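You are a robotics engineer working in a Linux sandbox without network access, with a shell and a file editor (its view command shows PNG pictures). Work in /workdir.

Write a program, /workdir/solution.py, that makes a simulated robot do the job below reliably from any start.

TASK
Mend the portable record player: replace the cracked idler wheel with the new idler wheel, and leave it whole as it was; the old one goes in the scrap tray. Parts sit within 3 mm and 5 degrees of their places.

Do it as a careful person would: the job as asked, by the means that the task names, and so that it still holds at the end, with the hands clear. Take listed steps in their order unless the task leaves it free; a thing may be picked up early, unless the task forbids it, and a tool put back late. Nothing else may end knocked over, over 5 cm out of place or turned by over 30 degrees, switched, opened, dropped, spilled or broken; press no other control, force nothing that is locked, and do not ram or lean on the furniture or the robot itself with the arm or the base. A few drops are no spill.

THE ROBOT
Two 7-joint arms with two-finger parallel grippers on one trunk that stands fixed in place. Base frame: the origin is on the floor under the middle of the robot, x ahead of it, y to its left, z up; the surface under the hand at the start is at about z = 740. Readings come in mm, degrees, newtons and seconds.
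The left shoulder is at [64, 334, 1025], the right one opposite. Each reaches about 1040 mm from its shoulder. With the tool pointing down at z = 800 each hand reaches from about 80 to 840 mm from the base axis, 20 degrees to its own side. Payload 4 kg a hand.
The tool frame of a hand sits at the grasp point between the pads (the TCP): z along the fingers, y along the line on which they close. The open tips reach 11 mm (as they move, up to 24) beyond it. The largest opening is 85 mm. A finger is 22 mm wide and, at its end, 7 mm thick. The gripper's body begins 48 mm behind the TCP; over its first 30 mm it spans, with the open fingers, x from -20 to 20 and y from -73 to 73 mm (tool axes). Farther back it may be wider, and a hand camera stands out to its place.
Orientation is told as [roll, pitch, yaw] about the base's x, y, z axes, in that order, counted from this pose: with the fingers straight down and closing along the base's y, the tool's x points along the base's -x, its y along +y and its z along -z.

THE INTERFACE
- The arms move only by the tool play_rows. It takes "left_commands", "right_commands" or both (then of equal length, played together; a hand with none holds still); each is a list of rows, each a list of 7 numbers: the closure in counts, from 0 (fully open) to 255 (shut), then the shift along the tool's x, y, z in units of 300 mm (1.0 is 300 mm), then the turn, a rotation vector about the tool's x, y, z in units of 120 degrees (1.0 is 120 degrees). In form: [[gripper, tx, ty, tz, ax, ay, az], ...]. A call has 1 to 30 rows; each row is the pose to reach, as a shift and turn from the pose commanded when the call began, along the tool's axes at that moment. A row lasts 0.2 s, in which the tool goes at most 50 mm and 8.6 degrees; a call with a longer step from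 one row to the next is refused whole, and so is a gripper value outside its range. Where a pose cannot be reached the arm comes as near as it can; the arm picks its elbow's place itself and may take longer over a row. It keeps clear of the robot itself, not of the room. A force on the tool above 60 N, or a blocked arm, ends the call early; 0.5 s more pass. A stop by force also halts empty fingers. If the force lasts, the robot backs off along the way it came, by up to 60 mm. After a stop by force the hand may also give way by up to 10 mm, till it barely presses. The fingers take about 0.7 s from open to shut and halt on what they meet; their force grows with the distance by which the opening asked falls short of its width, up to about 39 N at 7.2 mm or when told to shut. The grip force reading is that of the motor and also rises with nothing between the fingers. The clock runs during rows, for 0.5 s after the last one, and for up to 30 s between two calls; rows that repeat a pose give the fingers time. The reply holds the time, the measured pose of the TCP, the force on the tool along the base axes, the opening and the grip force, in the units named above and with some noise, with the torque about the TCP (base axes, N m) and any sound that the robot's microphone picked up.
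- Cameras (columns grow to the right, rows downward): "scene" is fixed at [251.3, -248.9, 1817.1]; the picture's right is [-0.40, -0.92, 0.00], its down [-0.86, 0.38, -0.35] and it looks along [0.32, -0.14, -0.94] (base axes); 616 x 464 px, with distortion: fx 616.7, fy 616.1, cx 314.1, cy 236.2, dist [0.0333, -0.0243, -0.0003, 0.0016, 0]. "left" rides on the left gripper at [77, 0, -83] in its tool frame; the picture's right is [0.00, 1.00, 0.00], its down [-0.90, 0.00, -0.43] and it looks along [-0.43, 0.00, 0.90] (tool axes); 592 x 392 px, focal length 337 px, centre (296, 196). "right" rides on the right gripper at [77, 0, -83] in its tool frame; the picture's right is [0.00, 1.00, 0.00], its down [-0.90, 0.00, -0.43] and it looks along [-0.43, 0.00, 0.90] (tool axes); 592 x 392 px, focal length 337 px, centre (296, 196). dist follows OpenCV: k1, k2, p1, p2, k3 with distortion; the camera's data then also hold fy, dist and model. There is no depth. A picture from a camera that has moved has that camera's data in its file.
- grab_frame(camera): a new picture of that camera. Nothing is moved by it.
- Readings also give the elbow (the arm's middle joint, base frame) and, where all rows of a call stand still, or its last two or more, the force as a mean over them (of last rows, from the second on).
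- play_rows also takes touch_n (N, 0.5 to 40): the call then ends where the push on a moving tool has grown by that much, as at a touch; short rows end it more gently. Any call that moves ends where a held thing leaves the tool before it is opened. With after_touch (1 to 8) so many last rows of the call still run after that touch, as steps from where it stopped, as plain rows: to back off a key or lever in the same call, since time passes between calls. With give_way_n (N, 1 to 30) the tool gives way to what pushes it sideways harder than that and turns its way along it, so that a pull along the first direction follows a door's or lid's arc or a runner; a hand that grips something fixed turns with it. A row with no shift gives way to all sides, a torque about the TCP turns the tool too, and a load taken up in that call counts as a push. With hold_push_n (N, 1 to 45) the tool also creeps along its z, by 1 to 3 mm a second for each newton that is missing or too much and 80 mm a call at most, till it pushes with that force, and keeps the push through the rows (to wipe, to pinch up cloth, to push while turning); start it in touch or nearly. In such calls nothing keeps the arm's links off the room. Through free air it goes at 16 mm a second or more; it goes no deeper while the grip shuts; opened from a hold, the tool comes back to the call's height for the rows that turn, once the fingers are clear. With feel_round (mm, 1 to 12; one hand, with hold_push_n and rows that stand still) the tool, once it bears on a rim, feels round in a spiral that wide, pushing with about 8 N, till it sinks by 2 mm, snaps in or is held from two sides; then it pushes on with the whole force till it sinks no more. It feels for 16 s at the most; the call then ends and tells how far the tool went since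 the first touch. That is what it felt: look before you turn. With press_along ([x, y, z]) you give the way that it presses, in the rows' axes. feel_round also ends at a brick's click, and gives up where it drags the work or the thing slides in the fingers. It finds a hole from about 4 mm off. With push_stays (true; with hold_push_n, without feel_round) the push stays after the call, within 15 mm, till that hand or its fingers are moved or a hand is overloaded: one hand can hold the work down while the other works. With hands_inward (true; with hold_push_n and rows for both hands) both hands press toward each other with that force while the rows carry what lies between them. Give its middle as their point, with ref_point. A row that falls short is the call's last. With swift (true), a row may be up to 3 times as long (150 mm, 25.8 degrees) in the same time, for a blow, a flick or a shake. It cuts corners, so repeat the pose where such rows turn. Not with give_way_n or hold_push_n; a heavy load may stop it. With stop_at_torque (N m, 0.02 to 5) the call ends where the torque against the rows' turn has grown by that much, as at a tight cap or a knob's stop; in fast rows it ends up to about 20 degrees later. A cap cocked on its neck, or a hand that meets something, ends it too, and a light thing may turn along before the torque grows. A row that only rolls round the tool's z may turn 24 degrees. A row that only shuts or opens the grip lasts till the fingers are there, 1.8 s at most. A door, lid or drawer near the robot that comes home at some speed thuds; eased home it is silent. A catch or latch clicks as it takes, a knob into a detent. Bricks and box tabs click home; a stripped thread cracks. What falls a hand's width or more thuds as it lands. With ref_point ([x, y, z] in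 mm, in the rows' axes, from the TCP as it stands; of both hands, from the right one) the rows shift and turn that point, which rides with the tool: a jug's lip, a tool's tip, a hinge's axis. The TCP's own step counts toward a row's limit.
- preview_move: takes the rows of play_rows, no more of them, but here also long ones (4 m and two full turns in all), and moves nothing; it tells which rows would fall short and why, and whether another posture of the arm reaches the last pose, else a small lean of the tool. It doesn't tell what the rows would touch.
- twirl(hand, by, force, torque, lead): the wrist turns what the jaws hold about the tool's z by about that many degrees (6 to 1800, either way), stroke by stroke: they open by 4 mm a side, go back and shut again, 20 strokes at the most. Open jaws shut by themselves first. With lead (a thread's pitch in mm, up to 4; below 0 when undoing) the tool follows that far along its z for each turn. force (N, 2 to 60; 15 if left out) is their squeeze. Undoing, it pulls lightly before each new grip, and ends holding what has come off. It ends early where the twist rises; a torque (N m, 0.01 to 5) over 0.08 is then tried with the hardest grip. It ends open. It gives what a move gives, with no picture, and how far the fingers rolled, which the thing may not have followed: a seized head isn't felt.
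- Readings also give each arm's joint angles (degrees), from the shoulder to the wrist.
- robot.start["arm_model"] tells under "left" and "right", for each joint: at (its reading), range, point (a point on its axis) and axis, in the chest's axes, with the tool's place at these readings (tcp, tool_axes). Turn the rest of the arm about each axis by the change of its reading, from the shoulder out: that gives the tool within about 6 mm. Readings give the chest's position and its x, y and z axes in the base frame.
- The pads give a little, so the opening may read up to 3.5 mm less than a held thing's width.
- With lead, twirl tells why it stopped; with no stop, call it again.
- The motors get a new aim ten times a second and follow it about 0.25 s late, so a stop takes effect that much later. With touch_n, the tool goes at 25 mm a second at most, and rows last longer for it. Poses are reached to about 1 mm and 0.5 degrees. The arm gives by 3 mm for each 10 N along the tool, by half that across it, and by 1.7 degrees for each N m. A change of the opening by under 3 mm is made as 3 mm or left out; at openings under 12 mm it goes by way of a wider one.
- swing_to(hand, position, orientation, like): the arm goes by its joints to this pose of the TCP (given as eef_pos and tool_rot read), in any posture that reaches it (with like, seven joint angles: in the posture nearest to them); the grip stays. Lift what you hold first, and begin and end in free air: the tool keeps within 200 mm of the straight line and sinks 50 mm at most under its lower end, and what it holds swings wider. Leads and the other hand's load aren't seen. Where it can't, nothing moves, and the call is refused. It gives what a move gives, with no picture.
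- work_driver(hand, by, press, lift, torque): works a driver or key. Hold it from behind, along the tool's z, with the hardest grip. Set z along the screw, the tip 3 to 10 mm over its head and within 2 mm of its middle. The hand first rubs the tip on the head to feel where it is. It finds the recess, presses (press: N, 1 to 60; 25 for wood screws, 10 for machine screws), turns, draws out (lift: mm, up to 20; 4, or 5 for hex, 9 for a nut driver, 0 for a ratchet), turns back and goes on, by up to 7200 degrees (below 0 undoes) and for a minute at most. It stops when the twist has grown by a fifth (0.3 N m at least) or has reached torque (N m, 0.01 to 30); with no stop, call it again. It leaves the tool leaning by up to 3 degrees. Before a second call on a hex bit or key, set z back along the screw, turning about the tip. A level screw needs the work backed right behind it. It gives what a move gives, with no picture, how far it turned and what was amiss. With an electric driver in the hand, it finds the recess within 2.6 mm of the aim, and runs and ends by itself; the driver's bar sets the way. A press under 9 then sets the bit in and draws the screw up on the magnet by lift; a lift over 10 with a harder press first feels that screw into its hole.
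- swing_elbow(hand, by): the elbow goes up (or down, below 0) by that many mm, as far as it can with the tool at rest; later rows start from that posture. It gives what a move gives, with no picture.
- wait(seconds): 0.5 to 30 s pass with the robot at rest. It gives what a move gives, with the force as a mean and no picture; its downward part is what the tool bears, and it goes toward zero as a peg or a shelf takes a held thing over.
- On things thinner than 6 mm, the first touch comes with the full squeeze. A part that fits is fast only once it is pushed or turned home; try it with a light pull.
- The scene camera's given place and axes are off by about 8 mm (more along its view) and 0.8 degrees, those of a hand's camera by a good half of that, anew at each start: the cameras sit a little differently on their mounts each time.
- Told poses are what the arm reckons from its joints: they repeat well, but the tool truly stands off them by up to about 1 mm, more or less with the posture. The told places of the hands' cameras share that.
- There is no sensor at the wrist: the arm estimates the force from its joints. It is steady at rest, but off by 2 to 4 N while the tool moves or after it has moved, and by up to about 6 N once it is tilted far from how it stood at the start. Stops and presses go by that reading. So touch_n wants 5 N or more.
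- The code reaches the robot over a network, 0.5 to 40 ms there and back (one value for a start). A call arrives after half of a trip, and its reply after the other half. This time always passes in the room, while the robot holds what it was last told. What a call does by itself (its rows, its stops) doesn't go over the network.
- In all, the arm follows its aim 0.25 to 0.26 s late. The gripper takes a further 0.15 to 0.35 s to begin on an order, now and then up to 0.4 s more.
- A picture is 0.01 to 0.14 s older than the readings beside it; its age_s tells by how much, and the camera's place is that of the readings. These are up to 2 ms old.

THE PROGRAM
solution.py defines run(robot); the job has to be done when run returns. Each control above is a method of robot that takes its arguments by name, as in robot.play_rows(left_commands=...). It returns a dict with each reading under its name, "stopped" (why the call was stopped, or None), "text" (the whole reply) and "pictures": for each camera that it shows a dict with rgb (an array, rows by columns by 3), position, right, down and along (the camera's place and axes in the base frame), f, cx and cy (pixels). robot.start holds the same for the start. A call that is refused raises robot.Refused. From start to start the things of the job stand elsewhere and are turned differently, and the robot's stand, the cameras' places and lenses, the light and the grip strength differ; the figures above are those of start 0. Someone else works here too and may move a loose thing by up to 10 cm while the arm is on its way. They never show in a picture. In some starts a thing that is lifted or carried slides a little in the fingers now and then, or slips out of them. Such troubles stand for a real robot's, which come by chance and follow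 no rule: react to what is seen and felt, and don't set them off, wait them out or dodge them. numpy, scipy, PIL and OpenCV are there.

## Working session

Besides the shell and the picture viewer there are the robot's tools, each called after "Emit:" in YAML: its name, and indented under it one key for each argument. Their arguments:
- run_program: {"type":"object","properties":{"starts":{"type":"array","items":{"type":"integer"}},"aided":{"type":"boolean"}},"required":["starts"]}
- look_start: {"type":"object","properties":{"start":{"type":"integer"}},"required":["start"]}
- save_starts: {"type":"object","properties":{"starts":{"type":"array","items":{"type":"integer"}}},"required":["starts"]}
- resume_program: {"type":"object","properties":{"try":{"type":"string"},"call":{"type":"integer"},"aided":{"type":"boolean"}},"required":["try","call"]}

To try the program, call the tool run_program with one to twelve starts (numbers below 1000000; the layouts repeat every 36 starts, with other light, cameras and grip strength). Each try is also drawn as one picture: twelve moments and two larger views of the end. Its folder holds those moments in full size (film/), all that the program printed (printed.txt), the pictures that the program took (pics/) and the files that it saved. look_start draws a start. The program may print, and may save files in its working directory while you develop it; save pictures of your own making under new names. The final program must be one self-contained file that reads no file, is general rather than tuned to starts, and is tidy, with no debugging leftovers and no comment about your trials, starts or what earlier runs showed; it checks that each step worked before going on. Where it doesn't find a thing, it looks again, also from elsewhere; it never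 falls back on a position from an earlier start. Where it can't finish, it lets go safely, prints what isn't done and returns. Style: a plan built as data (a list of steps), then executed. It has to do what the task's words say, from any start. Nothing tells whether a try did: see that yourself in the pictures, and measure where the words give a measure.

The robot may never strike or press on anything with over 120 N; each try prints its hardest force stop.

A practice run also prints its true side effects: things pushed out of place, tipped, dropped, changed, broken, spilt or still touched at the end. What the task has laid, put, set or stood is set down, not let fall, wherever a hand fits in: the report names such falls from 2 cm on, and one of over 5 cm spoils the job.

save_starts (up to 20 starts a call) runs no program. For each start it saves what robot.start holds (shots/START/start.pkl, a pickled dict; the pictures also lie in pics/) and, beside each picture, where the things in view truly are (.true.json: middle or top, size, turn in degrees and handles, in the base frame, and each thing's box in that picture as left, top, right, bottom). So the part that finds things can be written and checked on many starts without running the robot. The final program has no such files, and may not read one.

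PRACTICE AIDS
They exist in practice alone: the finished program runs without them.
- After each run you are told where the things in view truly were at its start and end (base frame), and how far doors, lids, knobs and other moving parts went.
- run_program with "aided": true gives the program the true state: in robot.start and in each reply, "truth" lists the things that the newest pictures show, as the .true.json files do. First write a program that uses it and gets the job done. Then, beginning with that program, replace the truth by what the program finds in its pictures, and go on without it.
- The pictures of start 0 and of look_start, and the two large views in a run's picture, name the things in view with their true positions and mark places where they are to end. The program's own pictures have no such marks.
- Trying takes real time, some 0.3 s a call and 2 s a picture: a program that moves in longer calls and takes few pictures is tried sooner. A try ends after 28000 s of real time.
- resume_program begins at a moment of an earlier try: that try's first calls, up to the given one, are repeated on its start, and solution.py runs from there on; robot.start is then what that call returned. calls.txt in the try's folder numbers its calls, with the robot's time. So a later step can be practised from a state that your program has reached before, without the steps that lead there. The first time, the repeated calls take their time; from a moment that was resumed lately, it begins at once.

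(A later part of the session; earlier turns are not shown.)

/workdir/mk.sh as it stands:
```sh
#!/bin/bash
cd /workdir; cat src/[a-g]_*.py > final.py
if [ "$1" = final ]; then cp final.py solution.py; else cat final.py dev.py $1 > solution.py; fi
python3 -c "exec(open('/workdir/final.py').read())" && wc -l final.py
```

```bash
cd /workdir && cat src/f_job.py
```

```text
# ---------------------------------------------------------------- the job

PLAYER, TABLE, TRAY, ELSEWHERE = "player", "table", "tray", "elsewhere"
TABLE_HEIGHT = 740.0                   # roughly; the hand feels for it
TRAVEL, OVERVIEW, SWEEP = 195.0, 300.0, 380.0          # heights of the hand over the table
SWEEPS = (                             # x, y and yaw of the hand for pictures of the whole table
    ((480, -700, 0), (510, -430, 15), (540, -200, 35), (480, -80, 200), (520, -450, 175)),
    ((520, -620, 90), (600, -330, 90), (540, -60, 270), (600, -330, 270), (480, -700, 200)))
SURE = 0.6                             # share of an outline that has to be seen


def tyre_shade(views, pose):
    """Brightness of a wheel's tyre against its brass: the worn tyre is grey, the new one black."""
    tyre, brass = (colour_at(views, pose.outward(drum_points(r, (9,))))[1] for r in (19.8, 13))
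    return tyre / brass


def is_orange(views, pose):
    red, green, _ = colour_at(views, pose.outward(drum_points(32, (TRAY_FLOOR,))))
    return 0.33 < green / red < 0.63


@dataclass(eq=False)
class Part:
    name: str
    outlines: tuple                    # the first is for close views; the others help to find it
    looks_right: callable              # given close views and its pose
    drums: tuple                       # radius and height of the discs that make it up
    width: float                       # where the fingers take it
    pinch: float                       # height of the fingertips over its foot
    peg: str                           # what it sits on in the player
    seat: float                        # height of its foot there, over the table
    entry: float                       # how far above that it meets the peg
    pose: Pose = None
    hold: Pose = None                  # its pose in the hand
    lost: bool = True

    def solids(self, pose):
        return [pose.outward(drum_points(radius, (0, height))) for radius, height in self.drums]

    @property
    def edges(self):
        return self.outlines[0]

    @property
    def radius(self):
        return self.drums[0][0]


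class Job:
    """What is known of the things on the table, and the skills that the plan calls on."""

    def __init__(self, robot):
        self.hand, self.idle_hand = Hand(robot, "right"), Hand(robot, "left")
        wheel = (((22, 9), (8, 13)), 43.5, 1.8, "pin", 79.5, 13.0)
        self.parts = {part.name: part for part in (
            Part("cap", (CAP_EDGES,), lambda views, pose: True, ((11, 17),), 21.3, 3.0, "spindle", 113.0, 11.0),
            Part("platter", (PLATTER_EDGES,), lambda views, pose: True,
                 ((86, 22), (19, 34)), 37.0, 24.3, "spindle", 78.0, 28.5),
            Part("old wheel", (OLD_WHEEL_EDGES,), lambda views, pose: tyre_shade(views, pose) > 0.55, *wheel),
            Part("new wheel", (NEW_WHEEL_EDGES, OLD_WHEEL_EDGES),
                 lambda views, pose: tyre_shade(views, pose) < 0.65, *wheel))}
        self.pegs = {"spindle": np.zeros(3), "pin": np.array([*PIN, 0.0])}
        self.level = TABLE_HEIGHT
        self.player = self.tray = self.ground = self.held = None

    # ---- where things are

    def seat_of(self, part):
        return Pose(self.player.outward(at_height(self.pegs[part.peg], part.seat)))

    def site_of(self, part):
        if part.lost or part is self.held:
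            return ELSEWHERE
        if np.linalg.norm(part.pose.place - self.seat_of(part).place) < 3:
            return PLAYER
        if self.tray and (abs(self.tray.inward(part.pose.place)) < [*TRAY_HALF, 12]).all():
            return TRAY
        return TABLE if abs(part.pose.place[2] - self.level) < 3 and part.pose.tilt < 3 else ELSEWHERE

    def solids(self, without=None):
        """Everything known that the hand may run into, as the corners of convex solids."""
        solids = [self.player.outward(corners) for corners in PLAYER_SOLIDS]
        solids += [self.tray.outward(corners) for corners in TRAY_SOLIDS if self.tray]
        for part in self.parts.values():
            if part not in (without, self.held) and not part.lost:
                solids += part.solids(part.pose)
        return solids

    def work_yaw(self):
        """The hand's yaw at which the fingers pass between the spindle and the pulley."""
        return (self.player.yaw + 170 - 20) % 180 + 20

    # ---- moving and looking

    def travel(self, goal):
        """Go up, across by way of the robot's own side of the table, and down to the goal."""
        here, height = self.hand.tool, self.level + TRAVEL
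        start, end = (pose.raised(max(height - pose.place[2], 0)) for pose in (here, goal))
        stations = [start, end, goal]
        nearer, farther = sorted((start.place, end.place), key=lambda place: place[0])
        if farther[0] - nearer[0] > 40 and abs(farther[1] - nearer[1]) > 100:
            yaw = (wrist_yaw(here.axes) + wrist_yaw(goal.axes)) / 2
            stations.insert(1, Pose(np.array([nearer[0], farther[1], max(nearer[2], farther[2])]), attitude(yaw)))
        self.hand.move(*map(self.hand.within_reach, stations), step=25 if self.held else 40)

    def look(self):
        view = self.hand.look()
        if self.held:
            self.check_hold(view)
            for corners in self.held.solids(view.tool.carry(self.held.hold)):
                view.hide(corners)
        return view

    def look_down_on(self, place, height, yaw):
        """A picture in which this place shows above the fingers."""
        self.travel(Pose(at_height(place + 45 * heading(yaw), self.level + height), attitude(yaw)))
        return self.look()

    def rise_to(self, height, step=40):
        rise = max(self.level + height - self.hand.tool.place[2], 0)
        self.hand.move(self.hand.within_reach(self.hand.tool.raised(rise)), step=step)

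    def untwist(self):
        if self.hand.is_twisted:
            self.rise_to(SWEEP)
            self.hand.swing(at_height(self.hand.shoulder + 500 * heading(-25), self.level + SWEEP),
                            np.clip(wrist_yaw(self.hand.tool.axes), 10, 290))

    def overview(self, place):
        """Pictures of the surroundings of a place from three sides, taken from above everything."""
        self.rise_to(OVERVIEW)
        return [self.look_down_on(place, OVERVIEW, self.hand.yaws_at(place)[0] + yaw) for yaw in (10, 110, 210)]

    def sweep(self, stations):
        self.untwist()
        self.rise_to(SWEEP)
        views = []
        for x, y, yaw in stations:
            self.hand.move(self.hand.within_reach(Pose(np.array([x, y, self.level + SWEEP]), attitude(yaw))))
            views.append(self.look())
        return views

    def work_area(self, height=0.0):
        """Middle and half width of a square that holds all that the hand can reach on the table."""
        return np.array([620.0, self.hand.shoulder[1] - 40, self.level + height]), 540

    # ---- finding things

    def stow_idle_hand(self):
        hand = self.idle_hand
        aside = Pose(hand.shoulder + [340, 90, 125], hand.tool.axes)
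        hand.move(Pose(at_height(hand.tool.place, aside.place[2]), aside.axes), aside)
        self.hand.reply = hand.reply

    def find_platter(self):
        platter = self.parts["platter"]
        for stations in SWEEPS:
            views = self.sweep(stations)
            found = [pose for view in views
                     for pose in detect([view], MAT_EDGES, *self.work_area(platter.seat), grain=3, freedoms=SHIFT)
                     if pose.score > 0.75 and abs(pose.place[2] - self.level - platter.seat) < 35]
            if found:
                self.first_views = views
                platter.pose = Pose(at_height(max(found, key=lambda p: p.score).place, self.level + platter.seat))
                return
        raise Trouble("the player is nowhere to be seen")

    def gauge_player(self):
        """Look at the platter from all sides and feel its cap: that fixes the camera, the heights and the player."""
        platter, cap = self.parts["platter"], self.parts["cap"]
        self.hand.set_opening(85, wait=False)
        views = []
        for yaw, offset in ((0, (0, 0, 162)), (0, (0, 0, 90)), (45, (40, 40, 115)), (90, (0, 0, 162)),
                            (90, (0, 0, 90)), (135, (-40, 40, 115)), (180, (0, 0, 122))):
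            goal = Pose(platter.pose.place + offset, attitude(self.hand.yaws_at(platter.pose.place)[0] + yaw))
            (self.hand.move if views else self.travel)(goal)
            views.append(self.hand.look())
        self.hand.mount, platter.pose = calibrate(views, platter.pose)
        self.player = self.player_in(views, platter.pose.place, 6)
        self.cap_top = self.feel_top(platter.pose.place + (CAP_TOP - platter.seat) * UP, 20)
        self.level = self.cap_top - CAP_TOP
        self.hand.mount, platter.pose = calibrate(views, Pose(at_height(platter.pose.place, self.level + platter.seat)))
        self.player = Pose(at_height(platter.pose.place, self.level), self.player_in(views, platter.pose.place, 6).axes)
        for part in (cap, platter, self.parts["old wheel"]):
            part.pose, part.lost = self.seat_of(part), False

    def player_in(self, views, near, radius):
        guesses = scan(views[0], PLAYER_EDGES, at_height(near, self.level), radius, yaws(-180, 180, 2), 2.5)
        best = max((fit(views, PLAYER_EDGES, g, SLIDE_AND_TURN, 8) for g in guesses), key=lambda p: p.score, default=None)
        if best is None or best.score < 0.3:
            raise Trouble("the player's outline doesn't show")
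        return best

    def survey_table(self):
        """Find the tray, the new wheel and the bare table, from more sides if need be."""
        wheel, views = self.parts["new wheel"], self.first_views
        for view in views:
            view.set_mount(self.hand.mount)
        for stations in SWEEPS[1:] + (None,):
            if not self.tray:
                self.tray = self.tray_in(views, *self.work_area())
            if wheel.lost:
                self.pick_out(wheel, views, *self.work_area())
            if self.tray and not wheel.lost:
                self.ground = Ground(self.level)
                self.ground.learn(views, self.solids())
                return
            if stations:
                views += self.sweep(stations)
        raise Trouble("the tray or the new wheel is nowhere to be seen")

    def tray_in(self, views, middle, radius, turns=yaws(0, 180, 15)):
        found = detect(views, TRAY_EDGES, middle, radius, turns, 4, SLIDE_AND_TURN)
        return next((pose for pose in found if pose.score > 0.45 and is_orange(views, pose)), None)

    def pick_out(self, part, views, middle, radius):
        """Look for the part in these views: on the table round middle, and on whatever else it may lie."""
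        areas = [(at_height(middle, self.level), radius), (self.player.outward([*BODY_MIDDLE, DECK]), 170),
                 (self.seat_of(part).place, 4)]
        platter = self.parts["platter"]
        if part is not platter and platter is not self.held:
            areas.append((platter.pose.place + 23 * UP, 85))
        others = [other for other in self.parts.values() if other is not part and not other.lost]
        grain = 3 if part is platter else 1.3
        found = [pose for area in areas for edges in part.outlines for pose in detect(views, edges, *area, grain=grain)
                 if pose.score > SURE and self.is_borne(part, pose)
                 and all(np.linalg.norm(pose.place - other.pose.place) > 15 for other in others)]
        if found:
            part.pose, part.lost = max(found, key=lambda p: p.score), False

    def is_borne(self, part, pose):
        """Whether there is something at this place and height for the part to lie on."""
        if self.ground is None:
            return abs(pose.place[2] - self.level) < 3
        if np.linalg.norm(pose.place - self.seat_of(part).place) < 5:
            return True
        where = tuple(self.ground.index(pose.place))
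        top = self.level + self.ground.relief(self.solids(part))[where]
        return abs(pose.place[2] - top) < 6 and not self.ground.strange[where]

    def search(self, part):
        """Look round the place where the part was last known, then all over the table."""
        self.hand.set_opening(85, wait=False)
        self.pick_out(part, self.overview(part.pose.place), part.pose.place, 240)
        for stations in SWEEPS:
            if part.lost:
                self.pick_out(part, self.sweep(stations), *self.work_area())
        if part.lost:
            raise Trouble(f"the {part.name} is nowhere to be seen")

    def follow(self, part):
        """Look at the part from close by; it has to be about where it was thought to be."""
        views, before = [self.look()], part.pose
        found = [fit(views, part.edges, before)] + detect(views, part.edges, before.place, 15, [before.axes], 3)
        best = max(found, key=lambda p: p.score)
        if best.score < SURE or not part.looks_right(views, best):
            part.lost = True
            raise Trouble(f"the {part.name} isn't where it was")
        part.pose = best
        if gap(best.place, before.place) > 12:
            raise Trouble(f"the {part.name} has moved")

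    # ---- taking and putting

    def choose_grasp(self, part):
        """The hand's pose in the part's frame: upright if that is in reach, else leaning just enough."""
        choices = []
        seated = self.site_of(part) == PLAYER
        for yaw in [self.work_yaw()] if seated else self.hand.yaws_at(part.pose.place):
            for lean in (0,) if seated else (0, 8, 14, 20, 26, -8, -14, -20, -26, -32):
                axes, off_middle = attitude(yaw, lean), np.clip(0.4 * lean, -6, 6)
                contact = np.array([-np.sign(axes[2, 0]) * abs(off_middle), 0, tip_reach(part.width)])
                height = part.pinch + (11 - abs(off_middle)) * abs(np.sin(np.radians(lean)))
                tool = part.pose.carry(Pose(height * UP - axes @ contact, axes))
                if gap(self.hand.within_reach(tool).place, tool.place) == 0:
                    choices.append((tool, 0.5 * abs(lean) + 0.002 * abs(yaw - self.work_yaw())))
        return part.pose.relate(self.ground.clearest(choices, part.width + 20, self.solids(part)))

    def take(self, part):
        self.untwist()
        grasp, seated = self.choose_grasp(part), self.site_of(part) == PLAYER
        self.hand.set_opening(part.width + 20, wait=False)
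        self.travel(part.pose.carry(grasp).raised(75))
        for rise in (25, 0):
            self.follow(part)
            if self.hand.move(self.hand.within_reach(part.pose.carry(grasp).raised(rise)), step=4, touch_n=9):
                raise Trouble(f"the fingers met something on their way to the {part.name}")
        self.hand.set_opening(0)
        view = self.hand.look()
        pose = fit([view], part.edges, part.pose)
        if pose.score < SURE:
            pose = part.pose
        if abs(self.hand.opening - part.width) > 3 or gap(pose.place, part.pose.place) > 4:
            self.hand.set_opening(part.width + 20)
            raise Trouble(f"the fingers didn't get the {part.name}")
        if seated:
            self.pegs[part.peg] = at_height(self.player.inward(pose.place), 0)
        self.held, part.hold = part, view.tool.relate(pose)
        self.hand.sounds.clear()
        self.hand.move(self.hand.within_reach(self.hand.tool.raised(35)), step=2.5 if seated else 6)
        if seated and self.hand.push < -15:
            self.hand.shift(-35 * UP, step=2.5, touch_n=-self.hand.push)
            self.release()
            raise Trouble(f"the {part.name} doesn't come off")

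    def check_hold(self, view):
        """Make sure that the part is still in the hand, and follow it if it has slid there."""
        part = self.held
        if abs(self.hand.opening - part.width) > 8:
            raise Trouble(f"the {part.name} has slipped out")
        expected = view.tool.carry(part.hold)
        steady = fit([view], part.edges, expected, (0.01, 0.01, 0, 0, 0, 0), 3)
        seen = fit([view], part.edges, expected, SHIFT_AND_TIP if part.radius > 20 else SLIDE, 12)
        if seen.score > max(steady.score + 0.25, SURE):
            part.hold = view.tool.relate(seen)

    def carrying(self, place, yaw, lean=None):
        """The hand's pose that has the held part at this place: level, unless a lean is given."""
        part = self.held
        if lean is None:
            lean = np.degrees(np.arctan2(part.hold.axes[0, 2], -part.hold.axes[2, 2]))
        axes = attitude(yaw, lean)
        tipped = Pose(place, axes @ part.hold.axes).tilt
        return Pose(place + part.radius * np.sin(np.radians(tipped)) * UP - axes @ part.hold.place, axes)

    def choose_put(self, place, leans):
        tools = [(self.carrying(place, yaw, lean), 0.5 * abs(lean or 0) + 0.002 * abs(yaw - self.work_yaw()))
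                 for yaw in self.hand.yaws_at(place) for lean in leans]
        tools = [(tool, cost) for tool, cost in tools if gap(self.hand.within_reach(tool).place, tool.place) == 0]
        return self.ground.clearest(tools, self.held.width + 10, self.solids())

    def set_down(self, tool, floor):
        """Lower the held part until it is felt to stand, and let go of it."""
        if (self.hand.move(tool.raised(12), step=4, touch_n=9) or not
                self.hand.move(tool.raised(-10), step=1.5, touch_n=LIGHT_TOUCH) or
                self.hand.tool.place[2] > tool.place[2] + 8):
            self.ground.bare[self.ground.relief(self.held.solids(tool.carry(self.held.hold))) > 0] = False
            raise Trouble(f"the {self.held.name} didn't come to stand where it should")
        self.release(floor)

    def release(self, height=None):
        part = self.held
        place = self.hand.tool.outward(part.hold.place)
        part.pose = Pose(place if height is None else at_height(place, height))
        self.hand.set_opening(part.width + 10)
        self.held = None
        self.hand.move(self.hand.within_reach(self.hand.tool.raised(40)), step=8)

    def room_for(self, part):
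        solids, platter = self.solids(part), self.parts["platter"]
        if part is not platter and self.site_of(platter) == PLAYER and self.parts["old wheel"].hold is None:
            solids += platter.solids(Pose(self.room_for(platter)))
        return self.ground.roomy_spot(
            part.radius, solids, self.player.place,
            lambda cells: abs(np.linalg.norm((cells - self.hand.shoulder)[..., :2], axis=-1) - 510) < 130)

    def put_on_table(self, part):
        spot = self.room_for(part)
        tool = self.choose_put(spot, (None,))
        self.travel(tool.raised(90))
        self.look()
        self.set_down(self.carrying(spot, wrist_yaw(tool.axes)), self.level)

    def put_in_tray(self, part):
        leans = (0, 8, 14, 20, -8, -14, -20, -26, -32)
        tool = self.choose_put(self.tray.place + TRAY_FLOOR * UP, leans)
        self.travel(tool.raised(110))
        for rise in (45, 0):
            seen = self.tray_in([self.look()], self.tray.place, 12, [self.tray.axes])
            if not seen or gap(seen.place, self.tray.place) > 12:
                self.tray = self.tray_in(self.overview(self.tray.place), self.tray.place, 200) or self.tray
                raise Trouble("the tray has moved")
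            tool, self.tray = Pose(tool.place + seen.place - self.tray.place, tool.axes), seen
            if rise and self.hand.move(self.hand.within_reach(tool.raised(rise)), step=4, touch_n=9):
                raise Trouble("the hand met something over the tray")
        self.set_down(tool, self.level + TRAY_FLOOR)

    def put_on_player(self, part):
        yaw = self.work_yaw()
        self.travel(self.carrying(self.seat_of(part).place, yaw).raised(part.entry + 30))
        self.look()
        tool = self.carrying(self.seat_of(part).place, yaw)
        if angle_between(tool.axes, attitude(yaw)) > 6:
            self.put_on_table(part)
            raise Trouble(f"the {part.name} sits askew in the hand and has to be taken afresh")
        for rise, step in ((12, 4), (3, 1.5)):
            if self.hand.move(tool.raised(part.entry + rise), step=step, touch_n=9):
                raise Trouble(f"the {part.name} met something over the {part.peg}")
        for force in (8, 10, 20):
            above = self.hand.tool.place[2] - tool.place[2]
            touched = self.hand.shift(-(above + 3 + 0.6 * force) * UP, step=1.5, touch_n=force)
            above = self.hand.tool.place[2] - tool.place[2]
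            if above > part.entry - 3:
                self.hand.play([self.hand.tool] * 3, hold_push_n=10, feel_round=4)
            elif above < 2:
                break
        if not touched or abs(self.hand.tool.place[2] - tool.place[2]) > 2.5:
            raise Trouble(f"the {part.name} didn't go down on the {part.peg}")
        self.release(self.level + part.seat)

    def bring(self, name, site):
        """Get the part from wherever it is to this site, and see that it is there."""
        part = self.parts[name]
        if part.lost:
            self.search(part)
        if self.site_of(part) == site:
            return
        if part is not self.held:
            self.take(part)
        {TABLE: self.put_on_table, TRAY: self.put_in_tray, PLAYER: self.put_on_player}[site](part)
        self.follow(part)
        if self.site_of(part) != site:
            raise Trouble(f"the {name} didn't stay on the {site}")

    # ---- the cap's catch

    def feel_top(self, place, doubt):
        """The height at which the shut fingers touch, near this place."""
        self.hand.set_opening(0, wait=False)
        start = Pose(place + (tip_reach(0) + doubt) * UP, attitude(self.work_yaw()))
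        self.travel(start)
        if not self.hand.shift(-(2 * doubt + 4) * UP, step=1.5, touch_n=LIGHT_TOUCH):
            raise Trouble("the fingers didn't meet the cap")
        self.hand.shift(-1.5 * UP, step=1.5, touch_n=20)
        return self.hand.tool.place[2] - tip_reach(0)

    def press_cap_home(self):
        cap = self.parts["cap"]
        self.bring("cap", PLAYER)
        self.feel_top(at_height(cap.pose.place, self.cap_top), 8)
        for _ in range(12):
            if any("snap" in sound for sound in self.hand.sounds) or self.hand.push > 50:
                break
            self.hand.shift(-3 * UP, step=1.5, touch_n=20)
        proud = self.hand.tool.place[2] - tip_reach(0) - self.cap_top
        self.hand.shift(40 * UP, step=8)
        if proud > (1.5 if any("snap" in sound for sound in self.hand.sounds) else 0.5):
            raise Trouble("the cap didn't snap home")

    def check_and_withdraw(self):
        self.hand.set_opening(85, wait=False)
        self.travel(Pose(at_height(self.player.place, self.level + TRAVEL), attitude(self.work_yaw())))
        for name in ("platter", "cap"):
            self.follow(self.parts[name])
            if self.site_of(self.parts[name]) != PLAYER:
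                raise Trouble(f"the {name} isn't in its place")
        self.rise_to(OVERVIEW)

    # ---- when something goes wrong

    def recover(self):
        """Take stock of what the hand holds, and get it up into free air."""
        part = self.held
        if part:
            self.hand.set_opening(0)
            if abs(self.hand.opening - part.width) > 8:
                part.pose, part.lost, self.held = Pose(self.hand.tool.outward(part.hold.place)), True, None
                self.hand.set_opening(part.width + 10)
        self.rise_to(TRAVEL, step=15)
        self.untwist()

    def let_go(self):
        if self.held:
            self.put_on_table(self.held)
        self.recover()
```

```bash
cd /workdir && ./mk.sh && cat off.py show.py ed.py && ls runs | tail -20
```

```text
1118 final.py
import glob,pickle,time,sys
exec(''.join(open(f).read() for f in sorted(glob.glob('/workdir/src/[a-g]_*.py'))))
np.set_printoptions(suppress=True,linewidth=220,precision=2)
W={'s':85,'c':85,'cap0':45,'cap1':21.5,'cap2':21.5,'cap3':50,'cap4':50,'pl':60,'pl3':37,'o':60,'o5':43,'o6':43,'o7':43,'t0':43,'t':54,'p':64,'w':64,'w3':43,'w4':43,'w5':43,'w6':43,'w7':43,'w8':60,'w9':60,'q0':60,'q':37,'q5':60,'r0':45,'r':21.5,'r5':45,'r6':45}
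def V(d,t,mount=np.zeros(6)):
    P=pickle.load(open(f'{d}/x_{t}.pkl','rb'))
    v=View(P,Pose(P['tcp'],P['R']),P.get('width') or W.get(t) or W[t.rstrip('b').rstrip('0123456789')],mount); v.raw=P['rgb']
    v.truth={x['name']:x for x in (P['truth'] or [])}; return v
def foot(v,n):
    t=v.truth[n]; return np.array([*t['centre'][:2],t['foot_top_z'][0]])
def draw(v,items,sc=1.5,crop=None,gamma=1):
    im=(255*(v.raw/255.)**gamma).astype('u1'); im[v.clear==0]=im[v.clear==0]//2+np.uint8([0,0,70])
    im=cv2.resize(im,None,fx=sc,fy=sc,interpolation=cv2.INTER_CUBIC)
    for e,p in items:
        for u in v.outline(e,p)[1]: cv2.circle(im,tuple(np.int32(np.clip((u+.5)*sc,-99,9999))),1,(255,0,255),-1)
    if crop is not None:
        x,y,r=crop; im=np.pad(im,((900,900),(900,900),(0,0)))[900+int((y-r)*sc):,900+int((x-r)*sc):][:int(2*r*sc),:int(2*r*sc)]
    return im
def save(T,cols,f='/tmp/a.png'):
    T=T+[T[0]*0]*(-len(T)%cols); cv2.imwrite(f,np.vstack([np.hstack(T[i:i+cols]) for i in range(0,len(T),cols)])[:,:,::-1])
OLD=sorted(glob.glob('/workdir/runs/00[56]_*'))
def X(d,n,mount=None):
    P=pickle.load(open(f'{d}/x_{n:03d}.pkl','rb'))
    v=View(P,Pose(P['tcp'],P['R']),P['width'],P['mount'] if mount is None else mount); v.raw=P['rgb']; v.P=P
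    v.truth={x['name']:x for x in (P['truth'] or [])}; return v
from off import *
d=glob.glob('/workdir/runs/'+sys.argv[1])[0]; sc=float(sys.argv[2]); cols=int(sys.argv[3]); T=[]
E={'cap':CAP_EDGES,'platter':PLATTER_EDGES,'old wheel':OLD_WHEEL_EDGES,'new wheel':NEW_WHEEL_EDGES}
for n in sys.argv[4:]:
    v=X(d,int(n)); it=[]; h=v.P['held']
    for k,(p,a) in (v.P['parts'] or {}).items():
        if h and h[0]==k: it.append((E[k],v.tool.carry(Pose(h[1],h[2]))))
        else: it.append((E[k],Pose(p,a)))
    v.clear[:]=1; im=draw(v,it,sc,gamma=.8); cv2.putText(im,n,(5,20),0,.7,(0,0,255),2); T.append(im)
save(T,cols)
def rep(f,*pairs):
    f='/workdir/'+f; s=open(f).read()
    for a,b in zip(pairs[::2],pairs[1::2]):
        assert s.count(a)==1,(f,a,s.count(a))
        s=s.replace(a,b)
    open(f,'w').write(s)
def cut(f,a,b,new):
    f='/workdir/'+f; s=open(f).read(); assert s.count(a)==1,(a,s.count(a)); i=s.index(a); j=s.index(b,i)
    open(f,'w').write(s[:i]+new+s[j:])
003_start0
004_start0
005_start0
006_start1
006_start16
006_start2
006_start3
006_start5
006_start9
007_start4
008_start14
008_start4
009_start14
009_start4
010_start4
011_start14
011_start2
011_start4
```

Emit:
run_program:
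  starts: [4,14,2]
  aided: true

```text
start 4: the program ran to its end; ended at 310 s after 153 calls; force stops 0; side effects: none; picture: runs/012_start4/film.png
truly, at the start (base frame, mm): portable record player middle [599.0, -421.0, 801.0], turned -40.0 degrees; new idler wheel middle [596.0, -75.0, 746.0], turned 31.0 degrees; silver platter middle [571.0, -391.0, 835.0], turned -40.0 degrees; spindle cap middle [572.0, -391.0, 861.0], turned -40.0 degrees; idler scrap top [600.0, -771.0, 744.0], turned -117.0 degrees
truly, at the end (base frame, mm): portable record player middle [599.0, -421.0, 801.0], turned -40.0 degrees; new idler wheel middle [576.0, -447.0, 825.0], turned 29.0 degrees; silver platter middle [571.0, -392.0, 835.0], turned -27.0 degrees; spindle cap middle [572.0, -391.0, 861.0], turned -44.0 degrees; cracked idler wheel middle [604.0, -776.0, 750.0], turned -39.0 degrees; idler scrap top [600.0, -771.0, 744.0], turned -117.0 degrees; leaflet middle [947.0, -403.0, 873.0], turned -92.0 degrees
  ! stopped in row 3 (right hand): it sank and bears again, or is held from two sides; the commanded pose is now the measure ['the right tool went since the first touch: [0.9, 2.6, -13.1]']
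put the platter back: the platter isn't where it was
The player is mended and whole; the old wheel is in the scrap tray.

start 14: the program ran to its end; ended at 321 s after 155 calls; force stops 0; side effects: none; picture: runs/012_start14/film.png
truly, at the start (base frame, mm): portable record player middle [634.0, -337.0, 801.0], turned -121.0 degrees; new idler wheel middle [820.0, -2.0, 746.0], turned -2.0 degrees; silver platter middle [659.0, -305.0, 835.0], turned -121.0 degrees; spindle cap middle [659.0, -305.0, 861.0], turned -121.0 degrees; idler scrap top [694.0, -633.0, 744.0], turned -58.0 degrees
truly, at the end (base frame, mm): portable record player middle [634.0, -337.0, 801.0], turned -121.0 degrees; new idler wheel middle [604.0, -319.0, 825.0], turned -2.0 degrees; silver platter middle [659.0, -305.0, 835.0], turned -116.0 degrees; spindle cap middle [659.0, -305.0, 861.0], turned -119.0 degrees; cracked idler wheel middle [694.0, -634.0, 750.0], turned -120.0 degrees; idler scrap top [695.0, -633.0, 744.0], turned -58.0 degrees; leaflet middle [933.0, -387.0, 873.0], turned -89.0 degrees; scrap tray middle [695.0, -633.0, 755.0], turned -58.0 degrees
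fit the new wheel: the new wheel sits askew in the hand and has to be taken afresh
The player is mended and whole; the old wheel is in the scrap tray.

start 2: the program ran to its end; ended at 291 s after 140 calls; force stops 0; side effects: none; picture: runs/012_start2/film.png
truly, at the start (base frame, mm): portable record player middle [570.0, -453.0, 801.0], turned -105.0 degrees; new idler wheel middle [679.0, -187.0, 746.0], turned -116.0 degrees; silver platter middle [586.0, -416.0, 835.0], turned -105.0 degrees; spindle cap middle [586.0, -416.0, 861.0], turned -105.0 degrees; idler scrap top [573.0, -797.0, 744.0], turned -104.0 degrees
truly, at the end (base frame, mm): portable record player middle [570.0, -453.0, 801.0], turned -105.0 degrees; new idler wheel middle [536.0, -444.0, 825.0], turned -119.0 degrees; silver platter middle [585.0, -415.0, 835.0], turned -105.0 degrees; spindle cap middle [586.0, -416.0, 861.0], turned -109.0 degrees; cracked idler wheel middle [571.0, -796.0, 750.0], turned -159.0 degrees; idler scrap top [573.0, -797.0, 744.0], turned -104.0 degrees; leaflet middle [901.0, -453.0, 873.0], turned -90.0 degrees
The player is mended and whole; the old wheel is in the scrap tray.
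```

```bash
cd /workdir && cat runs/012_start4/log.txt | cut -c1-230 | sed -n 1,400p
```

```text
      play 4.9 15  [ 403.5  424.1 1149.9] 0 w 85.1 F [-3.0, 0.0, 0.7] J [-71  19 -78  80  18  96 175]  
  > find_platter
  > untwist
      play 6.2 4  [ 340.  -521.5 1120.2] 0 w 85.1 F [0.4, -0.4, 0.9] J [ -16    3   20   90   -1   87 -144]  
      play 9.4 3  [ 511.7 -546.4 1120.7] 10 w 85.1 F [0.2, 2.5, 0.4] J [ -10   28   30   59  -13   96 -135]  
      play 11.1 6  [ 479.9 -700.4 1119.4] 0 w 85.1 F [0.7, 0.7, -0.7] J [ -30   38   32   41  -20  105 -129]  
      look 0 [ 480.4 -700.8 1119.6] 
      play 13.4 9  [ 510.  -429.8 1120.2] 15 w 85.1 F [-0.2, -0.1, 0.5] J [   5   21   28   69  -10   92 -144]  
      look 1 [ 510.2 -430.  1120.2] 
      play 15.5 8  [ 540.7 -199.9 1121.1] 35 w 85.1 F [-0.9, 0.0, 1.1] J [  26   26   20   60   -9   95 -154]  
      look 2 [ 540.3 -200.1 1121.3] 
      play 20.5 22  [ 482.3  -85.7 1121.1] 193 w 85.1 F [-0.8, -0.5, -0.3] J [ 22  25 -13  61   6  94 -21]  
      play 21.6 3  [ 480.3  -80.2 1119.4] 200 w 85.1 F [0.3, 1.0, 1.0] J [ 22  26 -15  61   6  95 -15]  
      look 3 [ 480.3  -81.9 1119.8] 
      play 24.5 12  [ 519.5 -450.  1120.5] 175 w 85.1 F [-0.1, 1.4, -0.3] J [-17  23  -3  64   1  93   9]  
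      look 4 [ 519.6 -451.6 1120.9] 
  > gauge_player
      play 32.7 23  [ 572.8 -388.4  985.9] 17 w 85.1 F [1.5, 1.3, 1.3] J [  10   32   29   77  -16   75 -144]  
      play 34.0 4  [ 575.5 -386.3  980.4] 9 w 85.1 F [0.9, 1.2, 0.9] J [  11   33   31   77  -17   74 -151]  
      look 5 [ 575.4 -386.6  980.3] 
      play 35.3 4  [ 574.9 -387.1  907.9] 9 w 85.1 F [-0.5, -0.2, 1.1] J [  11   37   29   84  -18   63 -149]  
      look 6 [ 574.8 -387.1  907.9] 
      play 37.6 9  [ 615.6 -346.   932.9] 54 w 85.1 F [-0.3, 0.2, 0.0] J [   8   39   18   73  -12   70 -115]  
      look 7 [ 615.1 -346.9  933. ] 
      play 39.8 8  [ 574.6 -386.7  979.9] 99 w 85.1 F [-0.9, 0.8, 0.2] J [ -2  31   8  77  -4  72 -71]  
      look 8 [ 574.  -388.1  980.1] 
      play 41.1 4  [ 575.1 -386.2  907.9] 99 w 85.1 F [0.1, 0.2, 0.3] J [ -2  35   8  84  -5  62 -70]  
      look 9 [ 574.4 -387.3  908.3] 
      play 43.4 9  [ 535.2 -347.2  933.2] 144 w 85.1 F [0.4, 0.4, 0.2] J [ -6  28  -6  91   3  61 -36]  
      look 10 [ 534.7 -348.6  933.5] 
      play 45.6 8  [ 575.1 -385.5  939.6] 189 w 85.1 F [-0.2, 0.3, 0.5] J [-15  35 -15  80  10  67   8]  
      look 11 [ 575.1 -387.2  940. ] 
  > player_in [ 571.4 -392.4  818. ] 6
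     (array([ 571.5, -392.5,  740. ]), -41, np.float64(0.83))
  > feel_top [ 571.4 -392.4  869.6] 20
      play 51.3 12  [ 571.3 -392.7  913.6] 130 w 0.0 F [1.5, 0.5, 0.7] J [ -7  34   0  84   0  61 -43]  
      play 55.2 30 {'touch_n': 6.0} [ 571.3 -392.4  893.9] 130 w 0.0 F [-0.7, -1.2, 2.1] J [ -7  36   0  86   0  58 -43] stopped in row 17 (right hand): the force on  
      play 56.1 2 {'touch_n': 20} [ 571.3 -392.4  893.9] 130 w 0.0 F [-0.7, -1.2, 3.5] J [ -7  36   0  86   0  58 -43]  
  > player_in [ 571.4 -392.4  818.3] 6
     (array([ 571.5, -392.5,  740.3]), -41, np.float64(0.83))
     level 740.3 mount [ -2.6   2.1 -13.4   0.2  -0.4   0.4] player [ 571.4 -392.4  740.3] -40.559517399091725
  > survey_table
  > tray_in [ 620.  -375.3  740.3] 540
     (array([ 597.6, -771. ,  740.3]), 63, np.float64(0.62))
  > pick_out new wheel [ 620.  -375.3  740.3] 540
     new wheel [596.9 -76.1 740.3] 0.93  [596.0, -75.0, 746.0]
  > bring cap table
  > take cap
  > untwist
      play 87.8 6  [ 571.8 -392.8  953.1] 130 w 41.9 F [-0.3, 0.7, -0.9] J [ -7  32   1  80   0  68 -43]  
  > follow cap
      look 12 [ 571.2 -394.2  953.6] 
     cap [ 571.4 -392.2  853.3] 0.84  [572.0, -391.0, 861.0]
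      play 90.9 12 {'touch_n': 9} [ 571.1 -392.3  905.3] 130 w 41.9 F [2.3, 0.5, 1.7] J [ -7  35   1  84  -1  61 -43]  
  > follow cap
      look 13 [ 570.5 -393.7  905.8] 
     cap [ 571.3 -391.8  853.3] 0.82  [572.0, -391.0, 861.0]
      play 92.8 7 {'touch_n': 9} [ 572.  -391.6  880.2] 130 w 41.9 F [-0.1, -0.2, 1.1] J [ -7  37   1  86  -1  57 -43]  
      play 94.3 2  [ 571.9 -391.6  880.2] 130 w 21.6 F [-0.4, -0.3, 1.1] J [ -7  37   1  86  -1  57 -43]  
      look 14 [ 571.1 -392.9  880.5] 
      play 98.3 17  [ 571.9 -392.1  915.7] 130 w 21.6 F [-1.0, -0.6, 1.5] J [ -6  34   1  83  -1  62 -43]  ['heard: pop']
     hold [-0.6 -0.9 27.2] 0.82
  > put_on_table cap
      play 102.8 20  [ 468.1 -205.5  856.7] 163 w 21.6 F [0.9, 1.0, 1.3] J [ 10  30 -10 106   7  45 -41]  
      look 15 [ 467.9 -207.   857. ] held err [ 0.6  1.  -0.3] tilt 0/0.2
  > check_hold
      play 107.4 20 {'touch_n': 9} [ 468.7 -204.5  779.4] 163 w 21.6 F [1.0, 0.1, 1.7] J [ 12  39  -8 109   9  33 -43]  
      play 110.3 15 {'touch_n': 6.0} [ 469.1 -204.9  767.7] 163 w 21.6 F [0.1, -0.4, 1.1] J [ 11  40  -8 110   9  31 -42] stopped in row 12 (right hand): the force on  
  > release 740.3
      play 111.6 2  [ 468.3 -204.6  767.7] 163 w 31.7 F [0.6, -0.7, 1.3] J [ 11  40  -8 110   9  30 -42]  
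      play 113.7 8  [ 469.  -205.4  808. ] 163 w 31.7 F [1.2, -0.5, 1.5] J [ 10  35  -9 108   8  37 -41]  
  > follow cap
      look 16 [ 468.7 -206.9  808.4] 
     cap [ 467.8 -205.1  740.3] 1.0  [468.0, -204.0, 748.0]
  > bring platter table
  > take platter
  > untwist
      play 117.3 15  [ 572.2 -391.7  938.8] 130 w 57.6 F [-0.9, 1.8, 0.3] J [ -7  33   0  81   0  66 -43]  
  > follow platter
      look 17 [ 571.6 -393.1  939.2] 
     platter [ 571.5 -392.4  818.3] 0.94  [572.0, -391.0, 835.0]
      play 120.5 13 {'touch_n': 9} [ 570.9 -392.2  889.9] 130 w 57.6 F [0.9, 1.3, 1.9] J [ -7  36   1  86   0  58 -43]  
  > follow platter
      look 18 [ 570.3 -393.7  890.1] 
     platter [ 571.5 -392.5  818.3] 0.92  [572.0, -391.0, 835.0]
      play 122.5 7 {'touch_n': 9} [ 571.4 -392.5  865.4] 129 w 57.6 F [-0.6, 0.0, 1.2] J [ -7  38   1  88  -1  55 -43]  
      play 124.5 2  [ 571.7 -392.3  865.7] 129 w 37.1 F [-0.8, -0.7, 0.1] J [ -6  38   1  87   0  55 -44]  
      look 19 [ 571.2 -393.7  866.2] 
      play 128.4 17  [ 572.  -393.   900.4] 129 w 37.1 F [1.5, -0.3, -3.9] J [ -6  35   1  85  -1  60 -43]  
     hold [-0.8 -0.8 47.9] 0.86
  > put_on_table platter
      play 133.0 20  [ 679.5 -192.4  879.4] 128 w 37.1 F [0.8, 0.7, -2.9] J [ 12  52   0  54   0  73 -64]  
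      look 20 [ 679.  -193.9  879.3] held err [-0.1  0.9 -0.4] tilt 0/0.2
  > check_hold
      play 137.5 20 {'touch_n': 9} [ 680.  -193.   800.2] 128 w 37.1 F [1.3, 0.0, -3.2] J [ 13  57   0  59   0  63 -64]  
      play 140.5 15 {'touch_n': 6.0} [ 679.9 -193.3  787.8] 128 w 37.1 F [-0.8, 0.0, -1.4] J [ 13  58   0  60   0  62 -64] stopped in row 12 (right hand): the force on  
  > release 740.3
      play 141.8 2  [ 679.9 -193.2  787.9] 128 w 46.7 F [-0.7, -0.2, 0.1] J [ 13  58   0  60   0  62 -64]  
      play 143.9 8  [ 679.3 -193.1  827.7] 128 w 46.7 F [0.0, 0.3, 0.7] J [ 13  55   1  58   0  66 -64]  
  > follow platter
      look 21 [ 678.9 -194.5  827.8] 
     platter [ 679.3 -193.5  740.3] 0.98  [679.0, -192.0, 757.0]
  > bring old wheel tray
  > take old wheel
  > untwist
      play 147.7 16  [ 575.9 -449.3  918.3] 130 w 64.0 F [0.6, 0.8, 0.9] J [-13  36   1  80  -1  64 -37]  
  > follow old wheel
      look 22 [ 575.3 -450.4  918.4] 
     old wheel [ 576.  -448.6  819.8] 0.98  [576.0, -448.0, 825.0]
      play 150.8 13 {'touch_n': 9} [ 575.7 -448.5  867.5] 130 w 64.0 F [0.1, -0.4, 1.1] J [-12  39   1  84  -1  56 -37]  
  > follow old wheel
      look 23 [ 575.1 -450.1  868.1] 
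     old wheel [ 576.  -448.8  819.8] 0.98  [576.0, -448.0, 825.0]
      play 152.8 7 {'touch_n': 9} [ 576.1 -448.5  843.7] 130 w 64.0 F [0.2, 1.5, 2.4] J [-12  41   1  86  -1  53 -37]  
      play 154.8 2  [ 576.  -448.4  843.7] 130 w 43.2 F [0.3, 1.0, 2.2] J [-12  41   1  86  -1  53 -37]  
      look 24 [ 575.3 -449.8  844. ] 
      play 158.8 17  [ 576.5 -448.9  878.8] 130 w 43.2 F [-0.8, -0.1, 1.5] J [-12  38   1  83  -1  58 -37]  
     hold [-0.5 -0.8 24.2] 0.96
  > put_in_tray old wheel
      play 163.5 21  [ 596.2 -771.5  876.9] 130 w 43.2 F [0.5, -0.2, -1.0] J [-39  65   4  28  -4  87  -9]  
      look 25 [ 595.7 -772.8  877.2] held err [ 0.1  0.8 -0.5] tilt 1/0.3
  > check_hold
  > tray_in [ 597.6 -771.   740.3] 12
     (array([ 601.8, -773.4,  740.3]), 63, np.float64(0.65))
      play 167.3 16 {'touch_n': 9} [ 601.8 -774.3  814.1] 130 w 43.2 F [1.0, 0.5, 2.1] J [-39  68   4  32  -4  80  -9]  
      look 26 [ 601.2 -775.6  814.4] held err [ 0.5  0.6 -0.7] tilt 1/0.3
  > check_hold
  > tray_in [ 601.8 -773.4  740.3] 12
     (array([ 603.7, -774.4,  740.3]), 63, np.float64(0.63))
      play 169.7 9 {'touch_n': 9} [ 603.4 -775.3  780.4] 130 w 43.2 F [0.3, 0.9, 1.4] J [-39  71   4  33  -4  77  -9]  
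      play 172.9 15 {'touch_n': 6.0} [ 603.8 -776.2  769.1] 130 w 43.2 F [-1.2, -0.1, 0.7] J [-38  71   4  35  -4  74  -9] stopped in row 13 (right hand): the force on  
  > release 744.3
      play 174.2 2  [ 603.8 -776.2  769.2] 130 w 54.1 F [-0.8, -0.1, 0.3] J [-38  71   4  35  -4  74  -9]  
      play 176.3 8  [ 603.6 -775.7  809.2] 130 w 54.1 F [0.6, 0.8, 0.4] J [-38  68   4  32  -4  79 -10]  
  > follow old wheel
      look 27 [ 602.9 -777.1  809.6] 
     old wheel [ 603.4 -776.3  744.3] 0.9  [604.0, -776.0, 750.0]
  > bring new wheel player
  > take new wheel
  > untwist
      play 182.3 27  [597.7 -76.2 840.6] 130 w 64.0 F [-0.4, 0.1, 0.3] J [ 26  49   2  69  -2  62 -74]  
  > follow new wheel
      look 28 [597.1 -77.6 840.6] 
     new wheel [596.1 -76.3 740.3] 1.0  [596.0, -75.0, 746.0]
      play 185.5 13 {'touch_n': 9} [596.9 -75.8 788.9] 131 w 64.0 F [0.6, 0.1, 2.0] J [ 26  53   2  72  -2  55 -73]  
  > follow new wheel
      look 29 [596.3 -77.3 789.3] 
     new wheel [596.3 -76.2 740.3] 1.0  [596.0, -75.0, 746.0]
      play 187.5 7 {'touch_n': 9} [596.3 -76.8 764.2] 131 w 64.0 F [1.3, 0.1, 1.2] J [ 26  55   2  73  -2  52 -73]  
      play 189.5 2  [596.3 -76.8 764.4] 131 w 43.2 F [1.0, -0.3, 1.9] J [ 26  55   2  73  -2  52 -73]  
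      look 30 [595.7 -78.2 764.6] 
      play 191.6 8  [595.8 -76.6 799.2] 131 w 43.2 F [0.1, 0.7, 0.5] J [ 26  52   2  72  -2  56 -73]  
     hold [-1.6 -0.8 24.3] 1.0
  > put_on_player new wheel
      play 197.1 25  [ 577.4 -451.1  887.1] 129 w 43.2 F [-0.5, 0.1, -0.2] J [-11  38   4  82  -3  60 -35]  
      look 31 [ 577.  -452.4  887.2] held err [ 0.5  0.7 -0.5] tilt 0/0.3
  > check_hold
      play 198.6 5 {'touch_n': 9} [ 575.5 -449.8  868.9] 129 w 43.2 F [-0.4, 0.6, 1.9] J [-11  39   4  84  -3  57 -35]  
      play 200.3 6 {'touch_n': 9} [ 576.8 -450.8  860.6] 129 w 43.2 F [-0.4, 0.9, 1.4] J [-11  40   4  84  -3  56 -35]  
      play 202.4 17 {'touch_n': 8} [ 576.4 -451.   856.4] 129 w 43.2 F [-0.9, 0.3, 2.0] J [-11  40   4  85  -3  55 -35] stopped in row 8 (right hand): the force on t 
      play 208.2 3 {'hold_push_n': 10, 'feel_round': 4} [ 577.1 -448.2  843.2] 130 w 43.2 F [-0.8, 0.2, -0.4] J [-10  41   4  85  -3  53 -35] stopped in row 3 (right hand): it sank and bears again, or is held from two sides; the c
      play 209.9 6 {'touch_n': 10} [ 577.  -448.1  843.2] 130 w 43.2 F [-0.9, 0.8, -0.9] J [-10  41   4  85  -3  53 -35] stopped in row 6 (right hand): the force on t 
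  > release 819.8
      play 211.2 2  [ 577.  -448.1  843.2] 130 w 53.1 F [-0.5, 0.8, -1.3] J [-10  41   4  85  -3  53 -35]  
      play 213.3 8  [ 577.5 -448.4  882.9] 130 w 53.1 F [1.5, -0.5, 0.0] J [-10  38   4  83  -3  59 -35]  
  > follow new wheel
      look 32 [ 576.9 -450.   883.1] 
     new wheel [ 576.5 -448.5  819.8] 0.98  [576.0, -447.0, 825.0]
  > bring platter player
  > take platter
  > untwist
      play 217.1 16  [ 679.2 -193.6  862.6] 128 w 57.3 F [1.1, 1.8, 0.4] J [ 14  53   5  56  -4  71 -62]  
  > follow platter
      look 33 [ 678.7 -195.   862.7] 
  X follow the platter isn't where it was
     platter [ 679.3 -193.5  740.3] 0.98 lost [750.0, -190.0, 757.0]
  X take the platter isn't where it was
  X bring the platter isn't where it was
  > recover
      play 219.1 7  [ 679.8 -193.6  934.9] 128 w 57.3 F [0.1, 0.1, 1.0] J [ 14  50   5  49  -4  81 -62]  
  > untwist
  > bring platter player
  > search platter
      play 220.6 5  [ 675.7 -194.5 1041.3] 128 w 85.1 F [1.2, -0.2, 1.1] J [ 14  49   6  31  -4 100 -63]  
      play 224.3 16  [ 671.5 -176.5 1040. ] 38 w 85.1 F [0.8, 0.8, 0.7] J [  19   50   20   32  -15  100 -151]  
      look 34 [ 671.2 -177.  1039.8] 
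      play 228.4 18  [ 646.3 -163.6 1040.2] 138 w 85.1 F [0.6, 2.3, -0.7] J [ 17  45   3  40  -2  95 -57]  
      look 35 [ 645.8 -165.  1040.5] 
      play 232.6 18  [ 655.2 -231.2 1040.6] 238 w 85.1 F [-0.2, 1.0, 0.9] J [  3  45 -18  42  13  94  43]  
      look 36 [ 656.  -232.6 1040.5] 
  > pick_out platter [ 679.3 -193.5  740.3] 240
     platter [ 749.9 -191.7  740.3] 0.99  [750.0, -190.0, 757.0]
  > take platter
  > untwist
      play 240.7 22  [ 740.7 -193.5  861.3] 117 w 57.3 F [0.7, 0.4, 0.0] J [ 12  65   5  30  -4  85 -73]  
  > follow platter
      look 37 [ 740.1 -194.6  861.9] 
     platter [ 750.  -191.4  740.3] 0.92  [750.0, -190.0, 757.0]
      play 243.8 13 {'touch_n': 9} [ 749.1 -191.8  812.2] 117 w 57.3 F [0.3, 0.8, 1.6] J [ 12  69   5  31  -5  80 -73]  
  > follow platter
      look 38 [ 748.2 -192.9  812.3] 
     platter [ 749.8 -191.5  740.3] 0.96  [750.0, -190.0, 757.0]
      play 245.8 7 {'touch_n': 9} [ 749.6 -190.6  787.4] 117 w 57.3 F [-0.3, -0.4, 0.7] J [ 13  70   5  32  -5  77 -73]  
      play 247.6 2  [ 749.3 -191.   787.6] 117 w 37.6 F [-0.1, -0.4, 1.8] J [ 12  70   5  33  -5  77 -73]  
      look 39 [ 748.8 -192.2  787.9] 
      play 249.7 8  [ 748.2 -191.2  823.1] 117 w 37.6 F [0.8, 0.2, -3.2] J [ 12  68   5  31  -5  81 -73]  
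     hold [ 0.2 -0.8 47.6] 0.86
  > put_on_player platter
      play 255.0 24  [ 570.8 -393.2  924. ] 129 w 37.6 F [0.3, 0.2, -2.5] J [ -6  34   2  83  -1  63 -42]  
      look 40 [ 570.1 -394.6  924.2] held err [0.3 1.2 0.4] tilt 0/0.2
  > check_hold
      play 256.6 5 {'touch_n': 9} [ 570.9 -393.7  906.8] 129 w 37.6 F [0.5, -0.6, -2.0] J [ -6  35   2  84  -2  61 -42]  
      play 258.5 7 {'touch_n': 9} [ 570.8 -392.1  897. ] 129 w 37.6 F [0.1, 0.1, -3.2] J [ -6  36   2  85  -2  59 -42]  
      play 264.0 26 {'touch_n': 8} [ 571.3 -391.9  865.4] 129 w 37.6 F [1.6, 1.9, -1.0] J [ -6  38   2  88  -2  55 -42] stopped in row 25 (right hand): the force on  
  > release 818.3
      play 265.3 2  [ 570.9 -392.9  865.6] 129 w 47.2 F [1.8, 1.9, 1.3] J [ -6  38   2  88  -2  55 -42]  
      play 267.4 8  [ 570.6 -392.5  905.8] 129 w 47.2 F [0.5, 0.2, -0.5] J [ -6  35   3  85  -2  60 -42]  
  > follow platter
      look 41 [ 569.7 -393.9  906. ] 
     platter [ 571.2 -392.9  818.3] 0.94  [571.0, -392.0, 835.0]
  > bring cap player
  > take cap
  > untwist
      play 270.9 14  [ 467.3 -205.5  841.7] 163 w 41.3 F [1.2, 0.0, 1.4] J [ 12  31  -7 107   5  42 -39]  
  > follow cap
      look 42 [ 467.  -207.1  842. ] 
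     cap [ 467.8 -205.1  740.3] 0.97  [468.0, -204.0, 748.0]
      play 274.0 13 {'touch_n': 9} [ 468.3 -205.2  793. ] 163 w 41.3 F [0.6, 0.3, 1.2] J [ 13  37  -6 109   6  34 -40]  
  > follow cap
      look 43 [ 467.9 -206.5  793.1] 
     cap [ 467.8 -205.2  740.3] 1.0  [468.0, -204.0, 748.0]
      play 276.0 7 {'touch_n': 9} [ 468.  -204.5  766.5] 163 w 41.3 F [1.3, -1.3, 1.8] J [ 13  40  -5 110   6  30 -40]  
      play 277.5 2  [ 468.  -204.5  766.5] 163 w 21.6 F [0.7, -0.8, 1.7] J [ 14  40  -5 110   7  30 -41]  
      look 44 [ 467.7 -206.   766.8] 
      play 279.6 8  [ 468.2 -205.3  801.8] 163 w 21.6 F [-1.5, -0.2, 0.5] J [ 12  36  -7 109   8  35 -42]  
     hold [-0.1 -0.9 26.5] 0.95
  > put_on_player cap
      play 284.5 22  [ 571.5 -393.   919.9] 130 w 21.6 F [-0.3, 0.7, -0.2] J [ -5  34   3  83  -2  63 -42]  
      look 45 [ 570.8 -394.3  920.3] held err [-0.4  0.7 -0.2] tilt 0/0.5
  > check_hold
      play 286.0 5 {'touch_n': 9} [ 570.3 -392.8  902.6] 130 w 21.6 F [0.5, 1.0, 0.9] J [ -5  35   3  85  -2  60 -42]  
      play 287.7 6 {'touch_n': 9} [ 571.  -393.8  893.8] 130 w 21.6 F [-0.3, 0.3, 1.5] J [ -5  36   3  86  -2  58 -42]  
      play 291.0 15 {'touch_n': 8} [ 571.1 -391.9  880.2] 130 w 21.6 F [2.2, 2.0, 2.4] J [ -5  36   3  87  -2  56 -42] stopped in row 14 (right hand): the force on  
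  > release 853.3
      play 292.3 2  [ 570.6 -393.7  880.3] 130 w 31.7 F [0.2, 0.5, 2.4] J [ -5  36   3  87  -2  56 -41]  
      play 294.4 8  [ 570.5 -393.5  919.9] 130 w 31.7 F [0.3, 0.1, -1.0] J [ -5  34   4  84  -2  62 -41]  
  > follow cap
      look 46 [ 570.  -395.1  920.4] 
     cap [ 570.4 -391.6  853.3] 0.74  [571.0, -391.0, 862.0]
  > press_cap_home
  > bring cap player
  > feel_top [ 570.4 -391.6  869.9] 8
      play 296.0 5  [ 570.4 -392.   902. ] 129 w 0.0 F [-1.0, 1.9, -0.3] J [ -5  35   4  85  -2  60 -42]  
      play 298.3 14 {'touch_n': 6.0} [ 570.9 -392.   894.7] 129 w 0.0 F [0.3, 1.4, 1.6] J [ -5  36   4  85  -2  59 -42] stopped in row 9 (right hand): the force on t 
      play 299.2 2 {'touch_n': 20} [ 571.1 -392.   894.7] 129 w 0.0 F [-0.1, 1.5, 4.5] J [ -5  36   4  86  -2  59 -42]  
      play 300.3 3 {'touch_n': 20} [ 571.4 -392.   894.6] 129 w 0.0 F [-1.1, 1.6, 8.0] J [ -5  36   4  85  -2  59 -42]  
      play 301.4 3 {'touch_n': 20} [ 571.4 -391.8  894.5] 129 w 0.0 F [-1.2, 1.3, 12.1] J [ -4  36   4  86  -2  59 -42]  
      play 302.5 3 {'touch_n': 20} [ 571.3 -391.8  894.4] 129 w 0.0 F [-2.8, 1.2, 17.0] J [ -4  36   4  86  -2  58 -42]  
      play 303.6 3 {'touch_n': 20} [ 570.9 -391.8  893.4] 130 w 0.0 F [-5.1, 1.4, 20.4] J [ -5  36   4  86  -2  58 -42]  ['heard: snap']
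      play 305.7 8  [ 571.3 -391.8  921.3] 129 w 0.0 F [1.3, -0.1, 1.1] J [ -4  34   4  83  -2  63 -42]  
  SHORT [ 570.9 -391.8  933.4] ["right joints allow a turn about the tool's z of: [180.0, -260.0]"]
      play 306.6 2  [ 570.8 -391.6  933.1] 129 w 0.0 F [0.1, 0.9, -0.3] J [ -4  33   4  82  -2  65 -42]  
  > check_and_withdraw
      play 308.1 5  [ 571.1 -392.8  935.2] 129 w 85.1 F [2.3, 0.0, 1.3] J [ -5  33   4  82  -3  65 -41]  
  > follow platter
      look 47 [ 570.4 -394.4  935.6] 
     platter [ 571.2 -392.9  818.3] 0.81  [571.0, -392.0, 835.0]
  > follow cap
      look 48 [ 570.4 -394.4  935.7] 
     cap [ 571.4 -392.3  853.3] 0.87  [572.0, -391.0, 861.0]
      play 309.7 5  [ 571.1 -392.9 1040.5] 129 w 85.1 F [0.8, -1.6, -0.1] J [ -5  29   4  69  -2  82 -42]  
```

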